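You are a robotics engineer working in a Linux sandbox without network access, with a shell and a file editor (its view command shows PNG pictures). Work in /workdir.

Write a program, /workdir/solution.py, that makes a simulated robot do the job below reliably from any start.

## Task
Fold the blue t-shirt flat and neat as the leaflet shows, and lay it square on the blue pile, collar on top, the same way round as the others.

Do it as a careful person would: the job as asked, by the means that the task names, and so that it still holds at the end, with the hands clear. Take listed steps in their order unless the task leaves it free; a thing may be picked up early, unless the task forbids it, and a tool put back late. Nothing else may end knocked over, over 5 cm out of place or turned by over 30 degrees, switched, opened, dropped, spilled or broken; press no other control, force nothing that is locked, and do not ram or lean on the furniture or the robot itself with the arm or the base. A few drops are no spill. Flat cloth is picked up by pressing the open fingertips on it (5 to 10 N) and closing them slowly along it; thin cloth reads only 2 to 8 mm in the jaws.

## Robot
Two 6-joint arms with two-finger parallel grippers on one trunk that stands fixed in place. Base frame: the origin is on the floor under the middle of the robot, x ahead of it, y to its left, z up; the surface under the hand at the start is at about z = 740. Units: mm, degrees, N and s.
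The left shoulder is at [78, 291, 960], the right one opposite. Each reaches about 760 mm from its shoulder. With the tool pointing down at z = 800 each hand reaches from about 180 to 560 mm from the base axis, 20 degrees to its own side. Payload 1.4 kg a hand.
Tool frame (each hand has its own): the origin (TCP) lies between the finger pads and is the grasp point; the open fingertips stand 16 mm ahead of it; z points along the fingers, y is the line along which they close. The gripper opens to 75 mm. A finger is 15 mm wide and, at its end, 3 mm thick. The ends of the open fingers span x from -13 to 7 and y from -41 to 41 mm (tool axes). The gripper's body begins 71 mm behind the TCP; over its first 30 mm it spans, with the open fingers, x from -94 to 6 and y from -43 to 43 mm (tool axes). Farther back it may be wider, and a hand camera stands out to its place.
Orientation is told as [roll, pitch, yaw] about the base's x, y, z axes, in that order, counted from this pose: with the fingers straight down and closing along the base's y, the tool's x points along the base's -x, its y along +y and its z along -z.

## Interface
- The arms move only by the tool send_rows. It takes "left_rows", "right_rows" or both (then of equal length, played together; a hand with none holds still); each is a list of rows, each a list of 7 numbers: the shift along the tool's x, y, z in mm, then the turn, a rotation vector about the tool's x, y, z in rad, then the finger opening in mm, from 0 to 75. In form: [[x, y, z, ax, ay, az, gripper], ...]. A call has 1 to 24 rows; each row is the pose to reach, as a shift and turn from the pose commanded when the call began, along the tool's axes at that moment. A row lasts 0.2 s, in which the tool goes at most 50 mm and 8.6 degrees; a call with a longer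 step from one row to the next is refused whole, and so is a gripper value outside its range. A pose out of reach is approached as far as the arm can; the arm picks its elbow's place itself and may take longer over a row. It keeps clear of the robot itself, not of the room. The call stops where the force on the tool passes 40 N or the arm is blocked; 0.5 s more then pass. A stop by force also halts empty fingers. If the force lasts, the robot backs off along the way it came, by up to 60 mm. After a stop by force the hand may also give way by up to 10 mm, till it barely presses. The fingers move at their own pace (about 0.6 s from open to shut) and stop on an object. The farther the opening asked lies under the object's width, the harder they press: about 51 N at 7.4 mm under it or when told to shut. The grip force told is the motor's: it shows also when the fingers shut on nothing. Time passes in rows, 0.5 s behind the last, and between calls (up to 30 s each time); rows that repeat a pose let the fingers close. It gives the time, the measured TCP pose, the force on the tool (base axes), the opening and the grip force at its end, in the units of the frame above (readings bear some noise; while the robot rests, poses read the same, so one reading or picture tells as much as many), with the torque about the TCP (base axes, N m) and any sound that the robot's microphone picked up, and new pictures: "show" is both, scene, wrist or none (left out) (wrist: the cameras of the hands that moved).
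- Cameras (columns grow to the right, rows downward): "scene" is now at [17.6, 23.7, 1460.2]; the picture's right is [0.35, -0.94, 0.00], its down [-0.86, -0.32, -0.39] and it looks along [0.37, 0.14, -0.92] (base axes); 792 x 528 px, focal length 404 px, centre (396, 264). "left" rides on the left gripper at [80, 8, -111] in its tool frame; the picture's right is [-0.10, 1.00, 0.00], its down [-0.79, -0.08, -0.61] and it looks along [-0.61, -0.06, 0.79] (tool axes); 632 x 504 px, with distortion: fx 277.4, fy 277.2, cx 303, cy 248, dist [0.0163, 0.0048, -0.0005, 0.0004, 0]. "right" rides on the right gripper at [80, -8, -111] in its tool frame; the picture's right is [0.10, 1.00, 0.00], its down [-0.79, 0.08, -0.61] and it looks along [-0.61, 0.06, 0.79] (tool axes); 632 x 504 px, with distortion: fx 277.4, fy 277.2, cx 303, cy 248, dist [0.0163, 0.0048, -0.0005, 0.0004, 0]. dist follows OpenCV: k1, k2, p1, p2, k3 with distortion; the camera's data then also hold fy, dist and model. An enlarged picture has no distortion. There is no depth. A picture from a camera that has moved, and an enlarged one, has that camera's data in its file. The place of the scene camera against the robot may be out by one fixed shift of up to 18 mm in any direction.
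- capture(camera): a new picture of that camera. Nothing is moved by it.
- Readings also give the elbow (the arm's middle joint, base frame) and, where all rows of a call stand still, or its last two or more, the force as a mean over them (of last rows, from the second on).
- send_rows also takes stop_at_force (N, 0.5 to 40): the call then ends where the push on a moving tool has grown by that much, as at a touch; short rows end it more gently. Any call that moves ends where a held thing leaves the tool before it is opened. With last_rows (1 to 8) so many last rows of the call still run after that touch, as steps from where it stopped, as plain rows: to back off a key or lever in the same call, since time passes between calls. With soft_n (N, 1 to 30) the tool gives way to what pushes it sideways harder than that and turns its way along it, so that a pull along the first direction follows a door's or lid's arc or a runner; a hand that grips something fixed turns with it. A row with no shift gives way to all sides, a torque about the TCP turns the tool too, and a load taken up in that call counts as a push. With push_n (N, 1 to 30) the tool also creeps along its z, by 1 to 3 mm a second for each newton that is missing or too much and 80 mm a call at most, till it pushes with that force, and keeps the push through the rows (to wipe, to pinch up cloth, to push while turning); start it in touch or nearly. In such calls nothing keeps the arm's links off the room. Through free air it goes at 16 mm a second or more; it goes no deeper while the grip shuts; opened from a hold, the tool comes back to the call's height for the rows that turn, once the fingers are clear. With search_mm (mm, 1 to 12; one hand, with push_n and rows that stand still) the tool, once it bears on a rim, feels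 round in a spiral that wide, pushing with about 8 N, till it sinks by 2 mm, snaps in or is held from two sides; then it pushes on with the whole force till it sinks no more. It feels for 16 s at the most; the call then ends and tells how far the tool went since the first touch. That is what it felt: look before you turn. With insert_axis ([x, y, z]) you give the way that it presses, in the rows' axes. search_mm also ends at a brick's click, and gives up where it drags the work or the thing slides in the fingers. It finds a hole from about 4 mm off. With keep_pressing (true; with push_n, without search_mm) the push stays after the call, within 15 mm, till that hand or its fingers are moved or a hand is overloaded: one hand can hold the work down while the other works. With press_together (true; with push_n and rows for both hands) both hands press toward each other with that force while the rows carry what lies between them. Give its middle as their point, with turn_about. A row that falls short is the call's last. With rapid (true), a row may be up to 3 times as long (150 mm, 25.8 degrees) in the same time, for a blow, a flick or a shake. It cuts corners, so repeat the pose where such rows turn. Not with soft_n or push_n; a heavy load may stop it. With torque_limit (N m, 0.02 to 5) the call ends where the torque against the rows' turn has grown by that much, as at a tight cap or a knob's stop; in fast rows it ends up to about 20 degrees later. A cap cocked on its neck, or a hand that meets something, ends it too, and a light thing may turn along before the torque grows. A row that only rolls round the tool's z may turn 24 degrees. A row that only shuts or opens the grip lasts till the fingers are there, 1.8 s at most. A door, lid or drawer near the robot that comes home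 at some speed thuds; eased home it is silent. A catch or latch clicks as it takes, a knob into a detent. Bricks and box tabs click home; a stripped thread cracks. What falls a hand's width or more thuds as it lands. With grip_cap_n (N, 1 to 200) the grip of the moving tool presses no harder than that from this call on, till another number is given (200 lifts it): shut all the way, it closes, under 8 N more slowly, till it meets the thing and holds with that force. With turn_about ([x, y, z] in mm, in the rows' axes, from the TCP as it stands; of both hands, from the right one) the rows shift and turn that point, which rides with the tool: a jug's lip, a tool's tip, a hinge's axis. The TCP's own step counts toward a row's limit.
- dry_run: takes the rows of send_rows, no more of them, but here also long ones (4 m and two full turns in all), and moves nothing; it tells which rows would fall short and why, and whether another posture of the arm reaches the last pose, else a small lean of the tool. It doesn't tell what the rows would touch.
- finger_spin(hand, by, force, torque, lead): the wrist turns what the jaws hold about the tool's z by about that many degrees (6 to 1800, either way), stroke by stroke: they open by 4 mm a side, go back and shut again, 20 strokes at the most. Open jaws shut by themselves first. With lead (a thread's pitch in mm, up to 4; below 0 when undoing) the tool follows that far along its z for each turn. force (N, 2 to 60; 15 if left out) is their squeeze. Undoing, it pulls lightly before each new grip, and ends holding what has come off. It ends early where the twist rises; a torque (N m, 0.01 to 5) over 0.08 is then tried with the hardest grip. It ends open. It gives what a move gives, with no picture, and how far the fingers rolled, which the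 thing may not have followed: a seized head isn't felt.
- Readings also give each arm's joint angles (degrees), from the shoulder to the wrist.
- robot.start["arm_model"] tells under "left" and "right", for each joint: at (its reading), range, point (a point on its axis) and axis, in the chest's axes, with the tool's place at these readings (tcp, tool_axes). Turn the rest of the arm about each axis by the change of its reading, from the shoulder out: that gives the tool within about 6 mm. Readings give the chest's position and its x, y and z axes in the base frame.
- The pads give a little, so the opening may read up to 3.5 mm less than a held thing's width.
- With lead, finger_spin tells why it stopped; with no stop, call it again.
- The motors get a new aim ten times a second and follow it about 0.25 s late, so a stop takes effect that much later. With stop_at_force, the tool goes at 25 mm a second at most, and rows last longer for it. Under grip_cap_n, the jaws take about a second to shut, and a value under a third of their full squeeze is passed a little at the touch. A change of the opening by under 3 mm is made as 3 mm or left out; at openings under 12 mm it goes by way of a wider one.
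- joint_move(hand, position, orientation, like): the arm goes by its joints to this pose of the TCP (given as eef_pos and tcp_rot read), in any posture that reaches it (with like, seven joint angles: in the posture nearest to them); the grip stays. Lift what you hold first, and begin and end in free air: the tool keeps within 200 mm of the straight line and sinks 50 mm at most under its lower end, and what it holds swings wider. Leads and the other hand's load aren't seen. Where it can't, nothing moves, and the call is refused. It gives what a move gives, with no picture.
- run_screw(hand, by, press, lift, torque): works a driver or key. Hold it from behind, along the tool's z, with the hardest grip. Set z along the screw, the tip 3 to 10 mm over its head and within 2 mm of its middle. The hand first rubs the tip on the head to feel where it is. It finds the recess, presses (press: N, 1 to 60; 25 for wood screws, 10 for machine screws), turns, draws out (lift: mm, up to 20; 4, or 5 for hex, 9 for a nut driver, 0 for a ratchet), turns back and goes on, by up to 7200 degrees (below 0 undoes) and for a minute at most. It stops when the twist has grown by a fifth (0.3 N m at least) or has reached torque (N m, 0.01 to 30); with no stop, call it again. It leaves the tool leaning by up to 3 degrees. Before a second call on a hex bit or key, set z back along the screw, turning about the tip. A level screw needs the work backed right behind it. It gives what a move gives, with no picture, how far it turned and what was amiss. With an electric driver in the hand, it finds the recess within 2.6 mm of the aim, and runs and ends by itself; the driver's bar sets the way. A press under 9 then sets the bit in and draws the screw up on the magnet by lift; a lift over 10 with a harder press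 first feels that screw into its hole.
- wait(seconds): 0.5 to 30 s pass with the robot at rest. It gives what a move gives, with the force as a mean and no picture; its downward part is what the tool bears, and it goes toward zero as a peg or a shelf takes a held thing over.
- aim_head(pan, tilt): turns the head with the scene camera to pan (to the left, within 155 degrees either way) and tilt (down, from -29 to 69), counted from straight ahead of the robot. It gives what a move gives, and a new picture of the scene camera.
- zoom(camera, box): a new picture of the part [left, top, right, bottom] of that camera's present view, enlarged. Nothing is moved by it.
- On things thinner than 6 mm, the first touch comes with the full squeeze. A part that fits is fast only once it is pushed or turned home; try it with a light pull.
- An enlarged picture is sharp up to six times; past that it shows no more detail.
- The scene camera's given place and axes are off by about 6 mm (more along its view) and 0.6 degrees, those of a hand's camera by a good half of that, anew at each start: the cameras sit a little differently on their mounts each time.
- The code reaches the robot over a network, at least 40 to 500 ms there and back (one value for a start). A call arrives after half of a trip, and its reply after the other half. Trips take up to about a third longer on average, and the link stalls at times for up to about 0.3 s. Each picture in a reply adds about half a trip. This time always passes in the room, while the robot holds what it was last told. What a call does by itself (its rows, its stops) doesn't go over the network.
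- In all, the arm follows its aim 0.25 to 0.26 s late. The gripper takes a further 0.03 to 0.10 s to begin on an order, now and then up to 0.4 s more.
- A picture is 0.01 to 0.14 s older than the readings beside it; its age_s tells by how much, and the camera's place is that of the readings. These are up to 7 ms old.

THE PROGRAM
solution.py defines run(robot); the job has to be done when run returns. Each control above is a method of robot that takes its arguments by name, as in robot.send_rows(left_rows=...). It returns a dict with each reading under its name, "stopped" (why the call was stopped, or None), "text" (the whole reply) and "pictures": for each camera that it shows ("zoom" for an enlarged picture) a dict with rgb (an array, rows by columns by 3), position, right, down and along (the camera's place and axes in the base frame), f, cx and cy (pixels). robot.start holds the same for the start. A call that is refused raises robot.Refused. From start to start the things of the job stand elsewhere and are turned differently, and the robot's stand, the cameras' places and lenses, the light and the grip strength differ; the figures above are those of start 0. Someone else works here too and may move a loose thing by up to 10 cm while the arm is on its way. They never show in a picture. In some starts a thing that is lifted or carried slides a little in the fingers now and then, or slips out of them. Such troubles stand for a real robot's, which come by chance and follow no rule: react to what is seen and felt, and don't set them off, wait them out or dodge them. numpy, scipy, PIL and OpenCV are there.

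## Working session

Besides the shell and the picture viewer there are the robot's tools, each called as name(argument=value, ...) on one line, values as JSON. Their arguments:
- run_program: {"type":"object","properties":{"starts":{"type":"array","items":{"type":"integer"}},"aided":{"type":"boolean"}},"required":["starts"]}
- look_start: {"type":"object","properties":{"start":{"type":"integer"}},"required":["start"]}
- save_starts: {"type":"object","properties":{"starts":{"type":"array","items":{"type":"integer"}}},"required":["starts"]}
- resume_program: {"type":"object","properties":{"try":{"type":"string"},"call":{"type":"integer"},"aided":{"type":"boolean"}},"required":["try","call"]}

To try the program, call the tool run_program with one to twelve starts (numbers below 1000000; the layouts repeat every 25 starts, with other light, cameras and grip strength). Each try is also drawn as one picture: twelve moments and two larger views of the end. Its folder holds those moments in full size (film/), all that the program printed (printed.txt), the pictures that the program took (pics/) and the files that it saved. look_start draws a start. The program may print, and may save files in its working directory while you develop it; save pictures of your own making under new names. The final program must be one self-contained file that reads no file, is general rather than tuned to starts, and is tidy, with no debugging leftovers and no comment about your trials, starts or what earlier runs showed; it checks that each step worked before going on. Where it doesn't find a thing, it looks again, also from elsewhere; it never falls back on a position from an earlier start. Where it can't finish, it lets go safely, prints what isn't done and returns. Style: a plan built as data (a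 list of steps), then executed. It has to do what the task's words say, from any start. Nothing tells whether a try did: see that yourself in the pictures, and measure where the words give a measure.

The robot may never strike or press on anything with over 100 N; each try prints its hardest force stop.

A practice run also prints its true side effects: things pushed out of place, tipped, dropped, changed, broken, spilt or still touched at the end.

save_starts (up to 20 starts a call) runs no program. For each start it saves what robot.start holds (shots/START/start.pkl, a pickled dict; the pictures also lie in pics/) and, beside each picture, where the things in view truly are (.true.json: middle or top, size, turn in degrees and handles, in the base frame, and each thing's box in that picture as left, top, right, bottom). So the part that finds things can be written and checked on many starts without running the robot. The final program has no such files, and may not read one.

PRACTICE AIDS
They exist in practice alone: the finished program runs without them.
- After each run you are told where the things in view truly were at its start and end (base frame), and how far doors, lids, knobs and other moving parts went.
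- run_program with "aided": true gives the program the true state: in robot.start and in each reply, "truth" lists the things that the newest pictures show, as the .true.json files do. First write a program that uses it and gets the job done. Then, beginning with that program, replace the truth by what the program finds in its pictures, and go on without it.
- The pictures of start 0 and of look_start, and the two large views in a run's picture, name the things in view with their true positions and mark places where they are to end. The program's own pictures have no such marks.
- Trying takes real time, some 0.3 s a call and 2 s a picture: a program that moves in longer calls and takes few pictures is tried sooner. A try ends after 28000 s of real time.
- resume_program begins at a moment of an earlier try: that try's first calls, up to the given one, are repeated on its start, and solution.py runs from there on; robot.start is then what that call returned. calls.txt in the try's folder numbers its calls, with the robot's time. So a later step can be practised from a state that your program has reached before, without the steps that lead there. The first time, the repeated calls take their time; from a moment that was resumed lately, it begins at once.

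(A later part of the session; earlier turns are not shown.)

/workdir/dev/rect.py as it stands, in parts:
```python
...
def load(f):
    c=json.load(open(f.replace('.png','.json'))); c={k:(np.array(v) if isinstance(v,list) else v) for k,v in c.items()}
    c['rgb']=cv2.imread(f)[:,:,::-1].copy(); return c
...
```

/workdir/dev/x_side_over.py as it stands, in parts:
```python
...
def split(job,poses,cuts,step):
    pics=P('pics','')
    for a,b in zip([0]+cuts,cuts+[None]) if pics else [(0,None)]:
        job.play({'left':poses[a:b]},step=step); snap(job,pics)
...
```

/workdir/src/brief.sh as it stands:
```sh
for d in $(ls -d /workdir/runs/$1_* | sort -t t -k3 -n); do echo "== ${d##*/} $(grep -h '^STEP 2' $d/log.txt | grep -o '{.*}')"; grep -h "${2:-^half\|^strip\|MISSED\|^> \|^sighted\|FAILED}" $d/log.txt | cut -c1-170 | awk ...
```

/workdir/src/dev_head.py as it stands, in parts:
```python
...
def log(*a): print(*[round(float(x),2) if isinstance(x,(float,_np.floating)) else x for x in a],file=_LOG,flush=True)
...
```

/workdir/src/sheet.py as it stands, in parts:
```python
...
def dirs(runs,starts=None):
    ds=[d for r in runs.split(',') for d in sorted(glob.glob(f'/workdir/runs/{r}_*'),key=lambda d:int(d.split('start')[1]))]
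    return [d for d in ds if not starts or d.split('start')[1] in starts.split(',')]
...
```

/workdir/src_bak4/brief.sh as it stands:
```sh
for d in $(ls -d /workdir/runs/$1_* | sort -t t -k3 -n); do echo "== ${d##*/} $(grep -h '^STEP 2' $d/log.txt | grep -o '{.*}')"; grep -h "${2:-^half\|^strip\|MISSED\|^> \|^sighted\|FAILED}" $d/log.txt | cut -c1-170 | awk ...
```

run_program(starts=[127,128,129,132,133,137,140,142,144,145,148,149], aided=true)

```text
start 127: the program ran to its end; ended at 221 s after 125 calls; force stops 0; side effects: none; picture: runs/041_start127/film.png
truly, at the start (base frame, mm): blue t-shirt middle [406.0, 14.0, 742.0], its own corners (two of the hem, then the upper outer ends) [[175.0, -153.0, 742.0], [174.0, 180.0, 742.0], [519.0, 267.0, 743.0], [522.0, -238.0, 743.0]], the middle of its top edge [609.0, 15.0, 742.0], 100% lying open; folded blue t-shirt middle [356.0, 450.0, 771.0], turned -111.0 degrees; folded blue t-shirt middle [366.0, 453.0, 750.0], turned -114.0 degrees; leaflet middle [719.0, 360.0, 873.0], turned -93.0 degrees
truly, at the end (base frame, mm): blue t-shirt middle [343.0, 448.0, 793.0], its own corners (two of the hem, then the upper outer ends) [[462.0, 470.0, 791.0], [391.0, 326.0, 782.0], [394.0, 462.0, 787.0], [363.0, 409.0, 792.0]], the middle of its top edge [448.0, 403.0, 784.0], 30% lying open; red pillar candle middle [237.0, 620.0, 771.0], turned 90.0 degrees; folded blue t-shirt middle [358.0, 441.0, 771.0], turned -113.0 degrees; candle socket middle [237.0, 705.0, 748.0], turned 90.0 degrees; folded blue t-shirt middle [365.0, 437.0, 750.0], turned -113.0 degrees; top frame middle [352.0, 660.0, 746.0], turned -90.0 degrees; lantern roof middle [497.0, 660.0, 772.0], turned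 -90.0 degrees; lantern base middle [357.0, 830.0, 752.0], turned -90.0 degrees
The shirt is folded and lies on the pile.

start 128: the program ran to its end; ended at 240 s after 142 calls; force stops 0; side effects: none; picture: runs/041_start128/film.png
truly, at the start (base frame, mm): blue t-shirt middle [428.0, 0.0, 742.0], its own corners (two of the hem, then the upper outer ends) [[197.0, -167.0, 742.0], [197.0, 166.0, 742.0], [543.0, 252.0, 743.0], [543.0, -252.0, 743.0]], the middle of its top edge [631.0, 0.0, 742.0], 100% lying open; folded blue t-shirt middle [373.0, 442.0, 771.0], turned -115.0 degrees; folded blue t-shirt middle [382.0, 446.0, 750.0], turned -117.0 degrees
truly, at the end (base frame, mm): blue t-shirt middle [336.0, 422.0, 797.0], its own corners (two of the hem, then the upper outer ends) [[438.0, 474.0, 786.0], [398.0, 345.0, 789.0], [395.0, 420.0, 796.0], [365.0, 367.0, 802.0]], the middle of its top edge [460.0, 396.0, 783.0], 29% lying open; red pillar candle middle [237.0, 620.0, 771.0], turned 90.0 degrees; candle socket middle [237.0, 705.0, 748.0], turned 90.0 degrees; folded blue t-shirt middle [365.0, 423.0, 771.0], turned -105.0 degrees; folded blue t-shirt middle [374.0, 418.0, 750.0], turned -108.0 degrees; top frame middle [352.0, 660.0, 746.0], turned -90.0 degrees; lantern base middle [357.0, 830.0, 752.0], turned -90.0 degrees; lantern roof middle [497.0, 660.0, 772.0], turned -90.0 degrees
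The shirt is folded and lies on the pile.

start 129: the program ran to its end; ended at 227 s after 129 calls; force stops 0; side effects: none; picture: runs/041_start129/film.png
truly, at the start (base frame, mm): blue t-shirt middle [447.0, -140.0, 742.0], its own corners (two of the hem, then the upper outer ends) [[214.0, -304.0, 742.0], [218.0, 29.0, 742.0], [565.0, 111.0, 743.0], [559.0, -394.0, 743.0]], the middle of its top edge [650.0, -143.0, 742.0], 100% lying open; folded blue t-shirt middle [464.0, 295.0, 771.0], turned -117.0 degrees; folded blue t-shirt middle [473.0, 299.0, 750.0], turned -120.0 degrees
truly, at the end (base frame, mm): blue t-shirt middle [444.0, 283.0, 795.0], its own corners (two of the hem, then the upper outer ends) [[541.0, 311.0, 783.0], [495.0, 171.0, 786.0], [491.0, 292.0, 800.0], [466.0, 229.0, 787.0]], the middle of its top edge [555.0, 241.0, 783.0], 31% lying open; red pillar candle middle [287.0, 520.0, 771.0], turned 90.0 degrees; candle socket middle [287.0, 605.0, 748.0], turned 90.0 degrees; top frame middle [402.0, 560.0, 746.0], turned -90.0 degrees; lantern base middle [407.0, 730.0, 752.0], turned -90.0 degrees; folded blue t-shirt middle [457.0, 284.0, 771.0], turned -116.0 degrees; folded blue t-shirt middle [463.0, 283.0, 750.0], turned -117.0 degrees
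The shirt is folded and lies on the pile.

start 132: the program ran to its end; ended at 268 s after 158 calls; force stops 0; side effects: none; picture: runs/041_start132/film.png
truly, at the start (base frame, mm): blue t-shirt middle [401.0, 57.0, 742.0], its own corners (two of the hem, then the upper outer ends) [[166.0, -105.0, 742.0], [173.0, 228.0, 742.0], [521.0, 307.0, 743.0], [510.0, -198.0, 743.0]], the middle of its top edge [604.0, 53.0, 742.0], 100% lying open; folded blue t-shirt middle [353.0, 452.0, 771.0], turned -89.0 degrees; folded blue t-shirt middle [363.0, 455.0, 750.0], turned -92.0 degrees
truly, at the end (base frame, mm): blue t-shirt middle [336.0, 453.0, 793.0], its own corners (two of the hem, then the upper outer ends) [[380.0, 568.0, 742.0], [434.0, 404.0, 786.0], [387.0, 479.0, 787.0], [421.0, 466.0, 783.0]], the middle of its top edge [460.0, 430.0, 783.0], 32% lying open; red pillar candle middle [237.0, 670.0, 771.0], turned 90.0 degrees; folded blue t-shirt middle [349.0, 449.0, 771.0], turned -86.0 degrees; folded blue t-shirt middle [359.0, 451.0, 750.0], turned -88.0 degrees; candle socket middle [237.0, 755.0, 748.0], turned 90.0 degrees; top frame middle [352.0, 710.0, 746.0], turned -90.0 degrees
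The shirt is folded and lies on the pile.

start 133: the program ran to its end; ended at 272 s after 180 calls; force stops 0; side effects: none; picture: runs/041_start133/film.png
truly, at the start (base frame, mm): blue t-shirt middle [528.0, 50.0, 742.0], its own corners (two of the hem, then the upper outer ends) [[297.0, -117.0, 742.0], [297.0, 216.0, 742.0], [643.0, 302.0, 743.0], [643.0, -202.0, 743.0]], the middle of its top edge [731.0, 50.0, 742.0], 100% lying open; folded blue t-shirt middle [528.0, 471.0, 771.0], turned -62.0 degrees; folded blue t-shirt middle [535.0, 475.0, 750.0], turned -65.0 degrees
truly, at the end (base frame, mm): blue t-shirt middle [513.0, 447.0, 794.0], its own corners (two of the hem, then the upper outer ends) [[551.0, 574.0, 785.0], [615.0, 440.0, 791.0], [521.0, 489.0, 786.0], [563.0, 450.0, 798.0]], the middle of its top edge [624.0, 479.0, 783.0], 30% lying open; red pillar candle middle [337.0, 670.0, 771.0], turned 90.0 degrees; candle socket middle [337.0, 755.0, 748.0], turned 90.0 degrees; top frame middle [452.0, 710.0, 746.0], turned -90.0 degrees
The shirt is folded and lies on the pile.

start 137: the program ran to its end; ended at 227 s after 122 calls; force stops 0; side effects: none; picture: runs/041_start137/film.png
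truly, at the start (base frame, mm): blue t-shirt middle [528.0, 100.0, 742.0], its own corners (two of the hem, then the upper outer ends) [[297.0, -67.0, 742.0], [297.0, 266.0, 742.0], [643.0, 352.0, 743.0], [643.0, -152.0, 743.0]], the middle of its top edge [731.0, 100.0, 742.0], 100% lying open; folded blue t-shirt middle [468.0, 488.0, 771.0], turned -60.0 degrees; folded blue t-shirt middle [474.0, 493.0, 750.0], turned -63.0 degrees
truly, at the end (base frame, mm): blue t-shirt middle [457.0, 490.0, 792.0], its own corners (two of the hem, then the upper outer ends) [[489.0, 612.0, 762.0], [587.0, 488.0, 791.0], [469.0, 546.0, 792.0], [500.0, 479.0, 796.0]], the middle of its top edge [556.0, 547.0, 783.0], 30% lying open; red pillar candle middle [337.0, 720.0, 771.0], turned 90.0 degrees; folded blue t-shirt middle [475.0, 483.0, 771.0], turned -61.0 degrees; folded blue t-shirt middle [484.0, 482.0, 750.0], turned -61.0 degrees; candle socket middle [337.0, 805.0, 748.0], turned 90.0 degrees
The shirt is folded and lies on the pile.

start 140: the program ran to its end; ended at 160 s after 89 calls; force stops 0; side effects: none; picture: runs/041_start140/film.png
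truly, at the start (base frame, mm): blue t-shirt middle [456.0, -60.0, 742.0], its own corners (two of the hem, then the upper outer ends) [[221.0, -221.0, 742.0], [229.0, 112.0, 742.0], [575.0, 188.0, 742.0], [565.0, -315.0, 743.0]], the middle of its top edge [659.0, -65.0, 742.0], 100% lying open; folded blue t-shirt middle [470.0, 322.0, 771.0], turned -74.0 degrees; folded blue t-shirt middle [480.0, 334.0, 750.0], turned -76.0 degrees
truly, at the end (base frame, mm): blue t-shirt middle [375.0, -81.0, 751.0], its own corners (two of the hem, then the upper outer ends) [[285.0, -72.0, 765.0], [294.0, -158.0, 746.0], [345.0, -52.0, 749.0], [343.0, -119.0, 755.0]], the middle of its top edge [271.0, -130.0, 742.0], 29% lying open; red pillar candle middle [287.0, 570.0, 771.0], turned 90.0 degrees; candle socket middle [287.0, 655.0, 748.0], turned 90.0 degrees; top frame middle [402.0, 610.0, 746.0], turned -90.0 degrees; folded blue t-shirt middle [470.0, 322.0, 771.0], turned -74.0 degrees; lantern base middle [407.0, 780.0, 752.0], turned -90.0 degrees; folded blue t-shirt middle [480.0, 334.0, 750.0], turned -76.0 degrees
Could not turn the packet round: it did not come out right.
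Not done: turn the packet round; slide the pile within reach of both hands; turn the packet over onto the pile; square it on the pile

start 142: the program ran to its end; ended at 208 s after 122 calls; force stops 1, the hardest at 40 N; side effects: none; picture: runs/041_start142/film.png
truly, at the start (base frame, mm): blue t-shirt middle [497.0, 55.0, 742.0], its own corners (two of the hem, then the upper outer ends) [[260.0, -103.0, 742.0], [272.0, 230.0, 742.0], [621.0, 303.0, 743.0], [603.0, -202.0, 743.0]], the middle of its top edge [700.0, 47.0, 742.0], 100% lying open; folded blue t-shirt middle [397.0, 413.0, 771.0], turned -96.0 degrees; folded blue t-shirt middle [407.0, 410.0, 750.0], turned -99.0 degrees
truly, at the end (base frame, mm): blue t-shirt middle [380.0, 421.0, 795.0], its own corners (two of the hem, then the upper outer ends) [[466.0, 487.0, 790.0], [458.0, 355.0, 787.0], [446.0, 465.0, 788.0], [425.0, 387.0, 807.0]], the middle of its top edge [482.0, 406.0, 792.0], 27% lying open; red pillar candle middle [337.0, 670.0, 771.0], turned 90.0 degrees; folded blue t-shirt middle [387.0, 405.0, 771.0], turned -93.0 degrees; folded blue t-shirt middle [396.0, 402.0, 750.0], turned -95.0 degrees; candle socket middle [337.0, 755.0, 748.0], turned 90.0 degrees; top frame middle [452.0, 710.0, 746.0], turned -90.0 degrees
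The shirt is folded and lies on the pile.

start 144: the program ran to its end; ended at 266 s after 151 calls; force stops 0; side effects: none; picture: runs/041_start144/film.png
truly, at the start (base frame, mm): blue t-shirt middle [410.0, -55.0, 742.0], its own corners (two of the hem, then the upper outer ends) [[176.0, -218.0, 742.0], [181.0, 115.0, 742.0], [529.0, 195.0, 743.0], [521.0, -309.0, 743.0]], the middle of its top edge [613.0, -58.0, 742.0], 100% lying open; folded blue t-shirt middle [327.0, 365.0, 771.0], turned -113.0 degrees; folded blue t-shirt middle [336.0, 370.0, 750.0], turned -116.0 degrees
truly, at the end (base frame, mm): blue t-shirt middle [341.0, 437.0, 797.0], its own corners (two of the hem, then the upper outer ends) [[449.0, 436.0, 792.0], [369.0, 340.0, 783.0], [397.0, 420.0, 794.0], [376.0, 397.0, 787.0]], the middle of its top edge [424.0, 356.0, 786.0], 27% lying open; red pillar candle middle [237.0, 570.0, 771.0], turned 90.0 degrees; candle socket middle [237.0, 655.0, 748.0], turned 90.0 degrees; folded blue t-shirt middle [353.0, 421.0, 771.0], turned -119.0 degrees; top frame middle [352.0, 610.0, 746.0], turned -90.0 degrees; folded blue t-shirt middle [347.0, 385.0, 750.0], turned -114.0 degrees; lantern base middle [357.0, 780.0, 752.0], turned -90.0 degrees; lantern roof middle [497.0, 610.0, 772.0], turned -90.0 degrees
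Could not slide the pile back to its place: the pile is not in sight.
Not done: slide the pile back to its place

start 145: the program ran to its end; ended at 252 s after 143 calls; force stops 0; side effects: none; picture: runs/041_start145/film.png
truly, at the start (base frame, mm): blue t-shirt middle [412.0, -56.0, 742.0], its own corners (two of the hem, then the upper outer ends) [[179.0, -221.0, 742.0], [182.0, 112.0, 742.0], [529.0, 195.0, 743.0], [525.0, -309.0, 743.0]], the middle of its top edge [615.0, -58.0, 742.0], 100% lying open; folded blue t-shirt middle [367.0, 316.0, 771.0], turned -78.0 degrees; folded blue t-shirt middle [378.0, 328.0, 750.0], turned -81.0 degrees
truly, at the end (base frame, mm): blue t-shirt middle [344.0, 329.0, 792.0], its own corners (two of the hem, then the upper outer ends) [[413.0, 436.0, 782.0], [451.0, 312.0, 789.0], [392.0, 364.0, 794.0], [387.0, 297.0, 791.0]], the middle of its top edge [455.0, 367.0, 783.0], 29% lying open; red pillar candle middle [237.0, 570.0, 771.0], turned 90.0 degrees; candle socket middle [237.0, 655.0, 748.0], turned 90.0 degrees; top frame middle [352.0, 610.0, 746.0], turned -90.0 degrees; folded blue t-shirt middle [365.0, 318.0, 771.0], turned -74.0 degrees; folded blue t-shirt middle [375.0, 322.0, 750.0], turned -76.0 degrees; lantern base middle [357.0, 780.0, 752.0], turned -90.0 degrees; lantern roof middle [497.0, 610.0, 772.0], turned -90.0 degrees
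The shirt is folded and lies on the pile.

start 148: the program ran to its end; ended at 282 s after 148 calls; force stops 0; side effects: none; picture: runs/041_start148/film.png
truly, at the start (base frame, mm): blue t-shirt middle [404.0, 54.0, 742.0], its own corners (two of the hem, then the upper outer ends) [[177.0, -118.0, 742.0], [169.0, 215.0, 742.0], [513.0, 309.0, 743.0], [525.0, -195.0, 743.0]], the middle of its top edge [607.0, 59.0, 742.0], 100% lying open; folded blue t-shirt middle [348.0, 474.0, 771.0], turned -80.0 degrees; folded blue t-shirt middle [359.0, 486.0, 750.0], turned -83.0 degrees
truly, at the end (base frame, mm): blue t-shirt middle [336.0, 496.0, 793.0], its own corners (two of the hem, then the upper outer ends) [[413.0, 599.0, 774.0], [448.0, 461.0, 784.0], [356.0, 583.0, 789.0], [369.0, 459.0, 797.0]], the middle of its top edge [454.0, 516.0, 783.0], 28% lying open; red pillar candle middle [237.0, 670.0, 771.0], turned 90.0 degrees; folded blue t-shirt middle [360.0, 482.0, 771.0], turned -79.0 degrees; folded blue t-shirt middle [371.0, 490.0, 750.0], turned -79.0 degrees; candle socket middle [237.0, 755.0, 748.0], turned 90.0 degrees; top frame middle [352.0, 710.0, 746.0], turned -90.0 degrees
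The shirt is folded and lies on the pile.

start 149: the program ran to its end; ended at 244 s after 129 calls; force stops 0; side effects: none; picture: runs/041_start149/film.png
truly, at the start (base frame, mm): blue t-shirt middle [453.0, 112.0, 742.0], its own corners (two of the hem, then the upper outer ends) [[216.0, -46.0, 742.0], [227.0, 286.0, 742.0], [577.0, 360.0, 743.0], [559.0, -144.0, 743.0]], the middle of its top edge [656.0, 105.0, 742.0], 100% lying open; folded blue t-shirt middle [407.0, 493.0, 771.0], turned -71.0 degrees; folded blue t-shirt middle [416.0, 503.0, 750.0], turned -74.0 degrees
truly, at the end (base frame, mm): blue t-shirt middle [396.0, 493.0, 792.0], its own corners (two of the hem, then the upper outer ends) [[457.0, 587.0, 786.0], [516.0, 458.0, 786.0], [433.0, 532.0, 787.0], [445.0, 486.0, 791.0]], the middle of its top edge [503.0, 533.0, 783.0], 30% lying open; red pillar candle middle [287.0, 720.0, 771.0], turned 90.0 degrees; folded blue t-shirt middle [407.0, 484.0, 771.0], turned -69.0 degrees; folded blue t-shirt middle [416.0, 484.0, 750.0], turned -71.0 degrees; candle socket middle [287.0, 805.0, 748.0], turned 90.0 degrees; top frame middle [402.0, 760.0, 746.0], turned -90.0 degrees
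The shirt is folded and lies on the pile.
```

```bash
cd /workdir/src && python3 lay.py 041 | sed 's/home err \[[^]]*\]//'; bash brief.sh 041 "MISSED\|FAILED\|AGAIN\|RETRY\|^> \|^home\|^creases"; python3 row.py 041 6:-1,7:-1,9:-1,11:-1 160 0.75 8
```

```text
041/127 neck [98 -2] u -110 v -102 108 top 815.0 | pile err [-11.   4.   1.]  neck-fold 199 len 220.0 | o [10. -9.] [5. 6.] lean 20 | seen [-5.3 -3.3] -0.33 0.9
041/128 neck [99 -3] u -123 v -93 87 top 824.0 | pile err [ -6. -10.   1.]  neck-fold 205 len 220.0 | o [10.  5.] [-3. 11.] lean 30 | seen [ 4.  -5.9] 7.45 0.83
041/129 neck [106   4] u -106 v -107 94 top 816.0 | pile err [-4. -8.  1.]  neck-fold 206 len 220.0 | o [ 7. -9.] [9. 6.] lean 30 | seen [3.9 9.3] 0.61 0.86
041/132 neck [111 -31] u -108 v -98 91 top 822.0 | pile err [-7.  2.  1.]  neck-fold 201 len 221.0 | o [-1.  2.] [ 6. 10.] lean 30 | seen [  9.  -32.3] -1.91 0.87
041/133 neck [ 96 -36] u -124 v -122 92 top 822.0 | pile err [-4. -0.  1.]  neck-fold 198 len 213.0 | o [ 1. -3.] [11. -6.] lean 60 | seen [ -0.2 -28.4] -11.2 0.87
041/137 neck [100   4] u -114 v -100 103 top 818.0 | pile err [-5.  2.  0.]  neck-fold 197 len 217.0 | o [ 1. -7.] [11. -1.] lean 50 | seen [  3.1 -12.7] 4.81 0.85
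041/142 neck [94  0] u -115 v -84 106 top 820.0 | pile err [-3.  2.  2.]  neck-fold 204 len 218.0 | o [ -1. -12.] [  6. -13.] lean 30 | seen [  9.7 -23. ] 3.15 0.83
041/144 neck [106 -21] u -106 v -109 99 top 817.0 | pile err [-4.  3.  1.]  neck-fold 200 len 219.0 | o [ 9. -8.] [ 7. -1.] lean 20 | seen [  1.7 -34.2] -0.81 0.78
041/145 neck [100  18] u -114 v -91 107 top 819.0 | pile err [-3.  1.  0.]  neck-fold 203 len 219.0 | o [  1. -14.] [0. 1.] lean 30 | seen [-1.5  8.7] 6.01 0.79
041/148 neck [98 11] u -114 v -94 109 top 819.0 | pile err [-8.  6. -0.]  neck-fold 199 len 224.0 | o [4. 4.] [7. 6.] lean 30 | seen [ -1.9 -14.5] 4.11 0.77
041/149 neck [106   3] u -110 v -98 113 top 813.0 | pile err [-5.  3.  1.]  neck-fold 199 len 214.0 | o [ 11. -13.] [ 14. -13.] lean 40 | seen [ 8.6 -6.4] 1.62 0.85
== 041_start127 {'TF': 6.5}
creases {'sleeve': 96.5, 'hem': 94.2}
creases {'sleeve': 98.3, 'hem': 93.6}
home [ 3.  -5.8] -2.11
== 041_start128 {'TF': 6.5}
creases {'sleeve': 108.5, 'hem': 105.5}
creases {'sleeve': 107.3, 'hem': 105.5}
home [ -3.6 -13.4] 6.86
== 041_start129 {'TF': 6.5}
creases {'sleeve': 94.7, 'hem': 93.0}
creases {'sleeve': 94.7, 'hem': 93.0}
home [-1.7 -8.9] 2.74
== 041_start132 {'TF': 6.5}
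creases {'sleeve': 93.0, 'hem': 90.0}
creases {'sleeve': 94.7, 'hem': 90.6}
MISSED ['right']; MISSED ['right']; home [-4.9  5.1] 3.19
== 041_start133 {'TF': 6.5}
MISSED ['left']; creases {'sleeve': 95.3, 'hem': 89.5}
creases {'sleeve': 95.9, 'hem': 89.5}
AGAIN turn the packet round
RETRY the fingers came down on something beside the pile
AGAIN slide the pile within reach of both hands
home [-14.9  -3.6] 6.82
== 041_start137 {'TF': 6.5}
MISSED ['left']; creases {'sleeve': 94.1, 'hem': 89.5}
creases {'sleeve': 94.1, 'hem': 89.5}
home [4.1 6.5] 0.19
== 041_start140 {'TF': 6.5}
creases {'sleeve': 104.9, 'hem': 95.4}
creases {'sleeve': 104.9, 'hem': 95.4}
> the right forearm leant on something, up to 15 N
> the right forearm leant on something, up to 10 N
> right hand out of reach, approached as far as the arm can: row 1 (row 1: the arm would meet the robot's body; short by 12.0 mm and 0.0 degrees)
AGAIN turn the packet round
AGAIN turn the packet round
AGAIN turn the packet round
FAILED turn the packet round it did not come out right
== 041_start142 {'TF': 6.5}
creases {'sleeve': 97.1, 'hem': 96.0}
creases {'sleeve': 97.1, 'hem': 96.0}
MISSED ['right']; MISSED ['right']; > stopped in row 3 (left hand): the force on the tool passed its limit at 40 N (the readings are from after the stop); the commanded pose is now the measured one
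home [-9.3  0.1] 2.38
== 041_start144 {'TF': 6.5}
MISSED ['right']; MISSED ['right']; creases {'sleeve': 106.7, 'hem': 96.9}
creases {'sleeve': 108.5, 'hem': 98.1}
> the right forearm leant on something, up to 9 N
> the right forearm leant on something, up to 9 N
> left hand out of reach, approached as far as the arm can: row 1 (row 1: the arm would meet the robot's body; short by 17.0 mm and 0.0 degrees)
FAILED slide the pile back to its place the pile is not in sight
== 041_start145 {'TF': 6.5}
MISSED ['right']; creases {'sleeve': 101.9, 'hem': 93.9}
creases {'sleeve': 103.7, 'hem': 95.4}
home [-2.   9.5] 3.29
== 041_start148 {'TF': 6.5}
creases {'sleeve': 93.0, 'hem': 89.5}
creases {'sleeve': 93.0, 'hem': 89.5}
MISSED ['right']; MISSED ['right']; home [16.6 13.9] -1.2
== 041_start149 {'TF': 6.5}
creases {'sleeve': 99.5, 'hem': 103.2}
creases {'sleeve': 99.5, 'hem': 102.9}
home [-2.7  1.2] 3.05
```

View /workdir/pics/m.png

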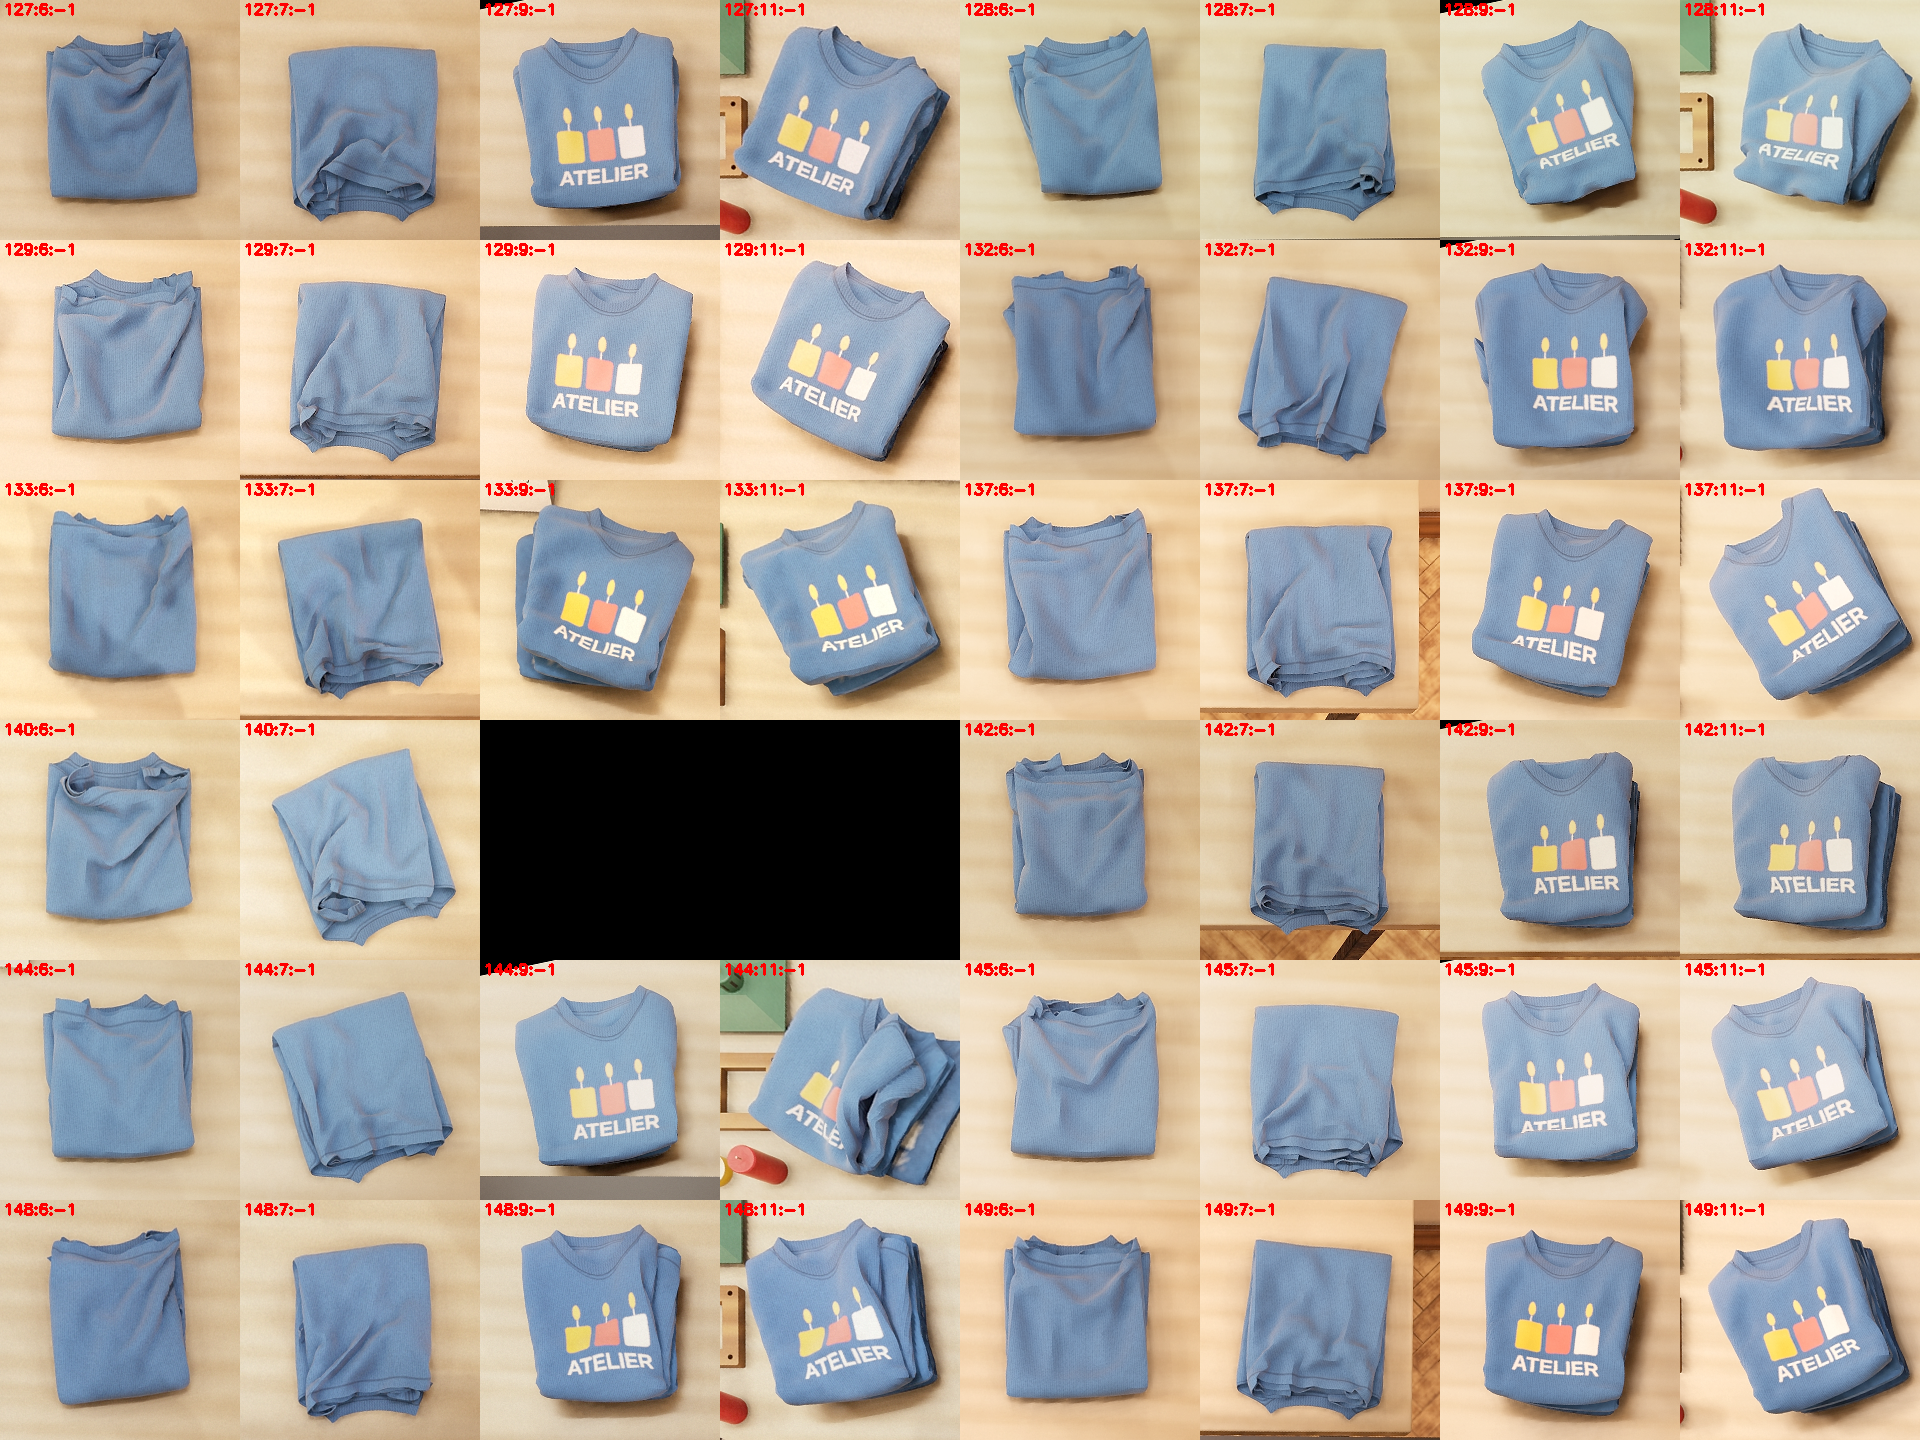

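```bash
cd /workdir/src && cat > fin.py <<'E'
"""fin.py RUN [starts]: the packet against the true pile, on landing (9) and at the end (11)"""
import sys,re
from sheet import *
for d in dirs(sys.argv[1],sys.argv[2] if len(sys.argv)>2 else None):
    L=open(d+'/log.txt').read(); TR=r'TRUTH c (\[.*?\]) own (\[\[.*?\]\]) top (\S+) neck (\[.*?\]) corners (.*)'; TP=r'TRUTH pile (\[.*?\]) (\S+)'
    for n,part in (('9',L.split('STEP 10')[0]),('E',L)):
        if 'STEP 9' not in L and 'STEP 11' not in L: continue
        seg=part.split('STEP 9' if n=='9' else 'STEP 11')[-1]; pl=re.findall(TP,seg); tr=re.findall(TR,seg)
        if not pl or not tr or 'on pile' not in L and n=='9': continue
        c=np.array(eval(pl[-1][0])); a=np.radians(float(pl[-1][1])); M=np.array([[np.cos(a),np.sin(a),0],[-np.sin(a),np.cos(a),0],[0,0,1]])
        f=lambda p:((np.array(eval(p))-c)@M.T).round().astype(int); t=tr[-1]; K=f(t[4])[:,:2]
        print(d.split('start')[1],n,'mid',f(t[0])[:2].tolist(),'neck',f(t[3])[:2].tolist(),'corners',*K.tolist(),'hem',*f(t[1])[:2].tolist(),'top',int(float(t[2])))
E
python3 fin.py 041; python3 - <<'E'
import json,glob
f=sorted(glob.glob('/workdir/shots/0/pics/*scene.true.json'))[0]; 
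for t in json.load(open(f)) if isinstance(json.load(open(f)),list) else json.load(open(f)).values():
    print(str(t)[:900])
E
```

```text
127 9 mid [-16, -1] neck [98, -2] corners [-110, 90] [-110, -92] [88, -102] [75, 108] hem [85, 66, 20] [78, -91, 11] top 815
127 E mid [-17, 1] neck [98, 0] corners [-112, -90] [86, -100] [73, 109] [-111, 92] hem [84, 67, 20] [75, -93, 11] top 817
128 9 mid [-27, -12] neck [99, -3] corners [-120, 70] [-123, -80] [88, -93] [82, 87] hem [57, 66, 15] [53, -69, 18] top 824
128 E mid [-28, -8] neck [99, -1] corners [-123, -78] [87, -92] [83, 88] [-124, 69] hem [57, 68, 15] [52, -67, 18] top 824
129 9 mid [-12, -9] neck [106, 4] corners [-100, -107] [97, -106] [92, 94] [-106, 81] hem [64, 61, 12] [83, -86, 16] top 816
129 E mid [-11, -7] neck [107, 4] corners [-106, -100] [96, -106] [93, 94] [-103, 86] hem [64, 61, 12] [84, -85, 15] top 816
132 9 mid [-12, -1] neck [111, -31] corners [-102, -94] [93, -98] [101, 91] [-108, 89] hem [39, 115, -20] [83, -55, 15] top 822
132 E mid [-13, 5] neck [109, -27] corners [-104, -89] [90, -95] [101, 94] [-116, 89] hem [39, 117, -29] [82, -51, 15] top 820
133 9 mid [-15, -8] neck [96, -36] corners [-124, -88] [70, -122] [100, 76] [-89, 92] hem [80, 82, 16] [69, -62, 21] top 822
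133 E mid [-91, 299] neck [15, 344] corners [-209, 337] [-130, 169] [46, 259] [-58, 438] hem [-69, 430, 14] [11, 305, 20] top 821
137 9 mid [-13, 1] neck [100, 4] corners [-99, -100] [101, -94] [81, 103] [-114, 90] hem [78, 94, 15] [100, -63, 20] top 818
137 E mid [-12, 15] neck [102, 17] corners [-115, 105] [-98, -88] [101, -82] [81, 115] hem [75, 106, -9] [100, -50, 20] top 813
142 9 mid [-8, 9] neck [94, 0] corners [-115, 79] [-96, -81] [102, -84] [81, 106] hem [74, 80, 19] [74, -52, 16] top 820
142 E mid [-8, 16] neck [95, 6] corners [-115, 87] [-96, -74] [102, -78] [82, 111] hem [75, 86, 19] [74, -46, 16] top 820
144 9 mid [-9, -5] neck [106, -21] corners [-106, 88] [-103, -97] [95, -109] [87, 99] hem [80, 59, 22] [97, -72, 18] top 817
144 E mid [-18, 8] neck [94, -22] corners [-112, -78] [58, -71] [85, 98] [-110, 100] hem [77, 60, 21] [53, -63, 12] top 839
145 9 mid [-18, 10] neck [100, 18] corners [-114, 98] [-108, -83] [80, -91] [84, 107] hem [79, 93, 22] [82, -35, 18] top 819
145 E mid [-17, 16] neck [100, 22] corners [-113, 105] [-108, -78] [79, -86] [83, 113] hem [79, 100, 11] [81, -29, 18] top 819
148 9 mid [-22, 14] neck [98, 11] corners [-111, 93] [-114, -73] [66, -94] [78, 109] hem [73, 98, 9] [83, -42, 14] top 819
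148 E mid [-21, 18] neck [99, 15] corners [-112, 97] [-113, -69] [66, -90] [77, 115] hem [74, 105, 3] [82, -37, 13] top 819
149 9 mid [-7, 2] neck [106, 3] corners [-96, -94] [99, -98] [85, 113] [-110, 88] hem [82, 70, 16] [93, -72, 16] top 813
149 E mid [-7, 12] neck [107, 11] corners [-109, 100] [-99, -84] [98, -89] [86, 121] hem [84, 78, 15] [92, -63, 15] top 813
0.0
[{'name': 'blue t-shirt', 'centre': [484.0, 55.0, 742.0], 'corners': [[238.0, 199.0, 741.0], [269.0, -133.0, 742.0], [622.0, -186.0, 743.0], [575.0, 317.0, 743.0]], 'top_z': 748.0, 'own_corners': [[269.0, -133.0, 742.0], [238.0, 199.0, 741.0], [575.0, 317.0, 743.0], [622.0, -186.0, 743.0]], 'lies_open': 1.0, 'neck': [686.0, 74.0, 742.0], 'box': [356, 118, 585, 324]}, {'name': 'folded blue t-shirt', 'centre': [532.0, 446.0, 771.0], 'size': [189.0, 229.0, 21.0], 'yaw': -89.0, 'tilt': 0, 'foot_top_z': [761.0, 782.0], 'box': [249, 88, 356, 173]}, {'name': 'folded blue t-shirt', 'centre': [542.0, 450.0, 750.0], 'size': [189.0, 229.0, 21.0], 'yaw': -92.0, 'tilt': 0, 'foot_top_z': [738.0, 762.0], 'box': [251, 112, 356, 176]}]
```

View /workdir/runs/041_start132/film.png

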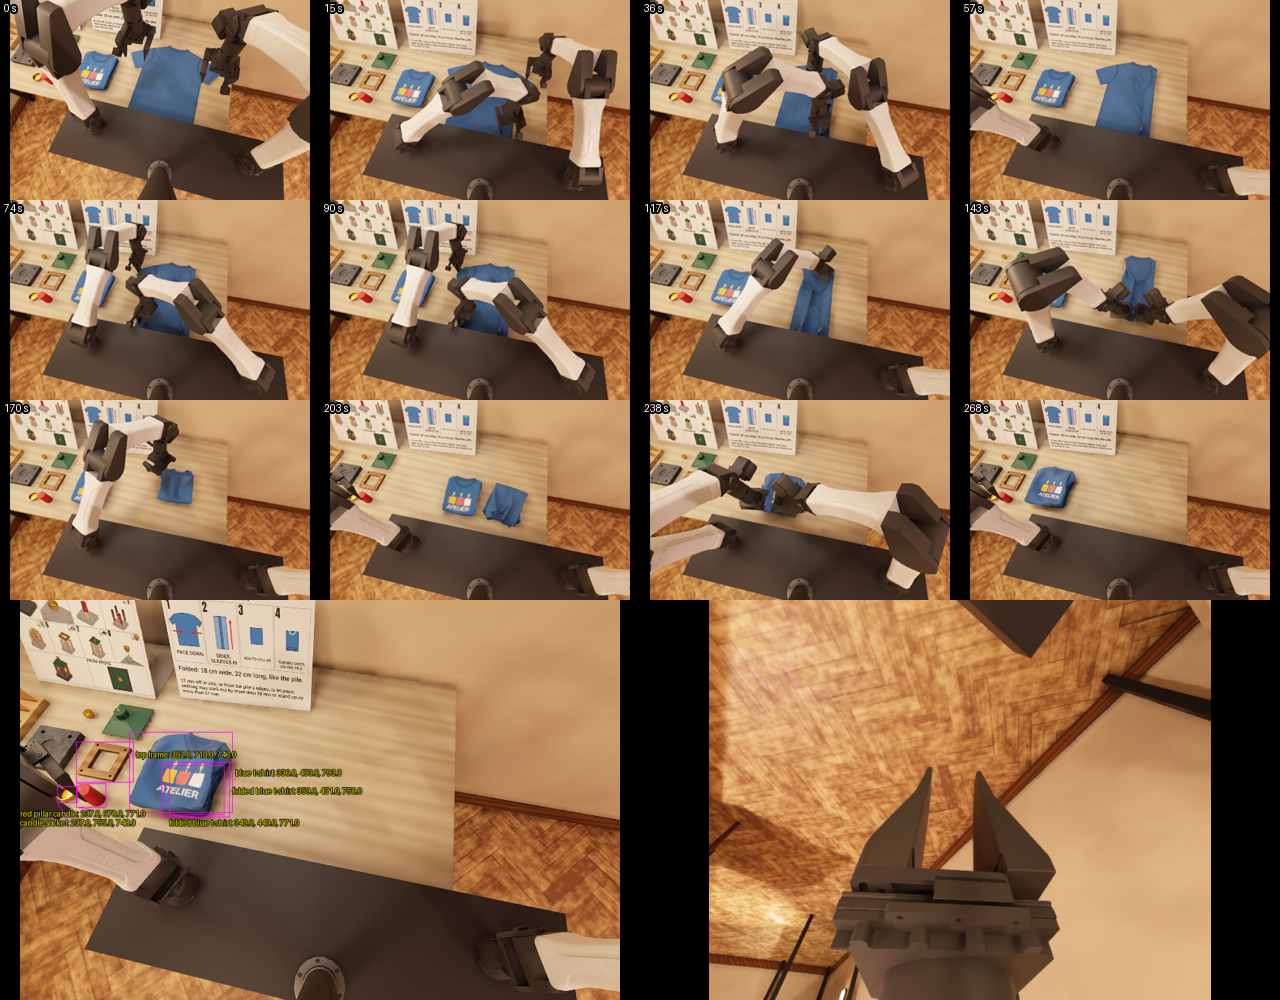

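```bash
cd /workdir/src && cat > hem.py <<'E'
"""hem.py RUN [starts]: hem corners and cuffs in the frame middle->neck after each step"""
import sys,re
from sheet import *
for d in dirs(sys.argv[1],sys.argv[2] if len(sys.argv)>2 else None):
    L=open(d+'/log.txt').read(); TR=r'TRUTH c (\[.*?\]) own (\[\[.*?\]\]) top (\S+) neck (\[.*?\]) corners (.*)'; out=[]
    for seg in L.split('STEP ')[1:]:
        n=int(seg.split()[0]); tr=re.findall(TR,seg)
        if n not in (5,6,7,9) or not tr: continue
        t=tr[-1]; c=np.array(eval(t[0])); nk=np.array(eval(t[3])); K=np.array(eval(t[4]))
        r=cv2.minAreaRect(K[:,:2].astype(np.float32)); a0=np.degrees(np.arctan2(*(nk-c)[1::-1])); a=np.radians(a0+(r[2]-a0+45)%90-45)
        M=np.array([[np.cos(a),np.sin(a),0],[-np.sin(a),np.cos(a),0],[0,0,1]]); o=np.r_[nk[:2]@M[0,:2],np.array(r[0])@M[1,:2],0]
        f=lambda p:(np.array(p)@M.T-o).round().astype(int); H=f(eval(t[1]))
        out.append(f"{n}: w{min(r[1]):.0f} nv{f(nk)[1]} hem "+' '.join(f"{p[0]},{p[1]}" for p in H[:2])+f" top{float(t[2])-(740 if n<9 else 782):.0f}")
    print(d.split('start')[1],' | '.join(out))
E
python3 hem.py 041; python3 row.py 041 5:-1 250 0.64 6
```

```text
127 5: w201 nv-7 hem -430,-52 -428,49 top23 | 6: w191 nv-2 hem 7,-34 -29,47 top49 | 7: w190 nv3 hem 8,-30 -27,53 top38 | 9: w198 nv-6 hem -9,63 -26,-94 top33
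128 5: w185 nv-11 hem -433,-36 -390,101 top41 | 6: w192 nv-15 hem -4,-57 -12,87 top49 | 7: w185 nv-12 hem 0,-53 -23,85 top48 | 9: w180 nv-1 hem -39,70 -48,-64 top42
129 5: w212 nv-7 hem -429,-51 -430,62 top22 | 6: w196 nv-13 hem 2,-53 -12,52 top46 | 7: w195 nv-11 hem 1,-55 -9,53 top45 | 9: w199 nv10 hem -40,68 -24,-79 top34
132 5: w189 nv8 hem -429,-50 -430,33 top30 | 6: w186 nv10 hem 13,-48 7,34 top49 | 7: w184 nv-2 hem 15,-56 6,15 top40 | 9: w189 nv-27 hem -71,119 -28,-51 top40
133 5: w198 nv10 hem -426,-55 -424,46 top26 | 6: w190 nv4 hem 9,-69 1,39 top40 | 7: w183 nv-4 hem -1,-84 0,26 top43 | 9: w198 nv-11 hem -33,104 -23,-41 top40
137 5: w198 nv7 hem -431,-60 -426,43 top22 | 6: w195 nv6 hem 8,-60 2,35 top46 | 7: w187 nv8 hem 9,-61 3,36 top43 | 9: w198 nv-2 hem -16,90 -4,-68 top36
140 5: w198 nv11 hem -425,-50 -431,51 top24 | 6: w194 nv8 hem -34,-40 -28,51 top50 | 7: w195 nv3 hem -33,-46 -12,38 top47
142 5: w177 nv32 hem -419,-36 -428,25 top31 | 6: w173 nv30 hem -5,-19 3,40 top46 | 7: w171 nv30 hem -8,-21 4,36 top43 | 9: w191 nv-11 hem -11,71 -26,-61 top38
144 5: w194 nv15 hem -415,-27 -427,42 top26 | 6: w194 nv14 hem -15,-16 2,41 top41 | 7: w193 nv14 hem -18,-14 6,37 top36 | 9: w198 nv-16 hem -23,65 -11,-67 top35
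145 5: w189 nv6 hem -422,-40 -425,53 top35 | 6: w196 nv-6 hem -4,-58 3,26 top48 | 7: w196 nv-7 hem -5,-61 4,25 top39 | 9: w197 nv10 hem -22,85 -17,-43 top37
148 5: w177 nv34 hem -428,-43 -419,78 top33 | 6: w172 nv29 hem 8,-26 -8,76 top44 | 7: w174 nv2 hem 1,-54 -4,47 top41 | 9: w187 nv5 hem -30,91 -13,-49 top37
149 5: w192 nv5 hem -424,-33 -432,50 top24 | 6: w193 nv5 hem -4,-31 -5,39 top40 | 7: w194 nv5 hem -6,-31 -3,39 top35 | 9: w196 nv-6 hem -20,62 -18,-80 top31
```

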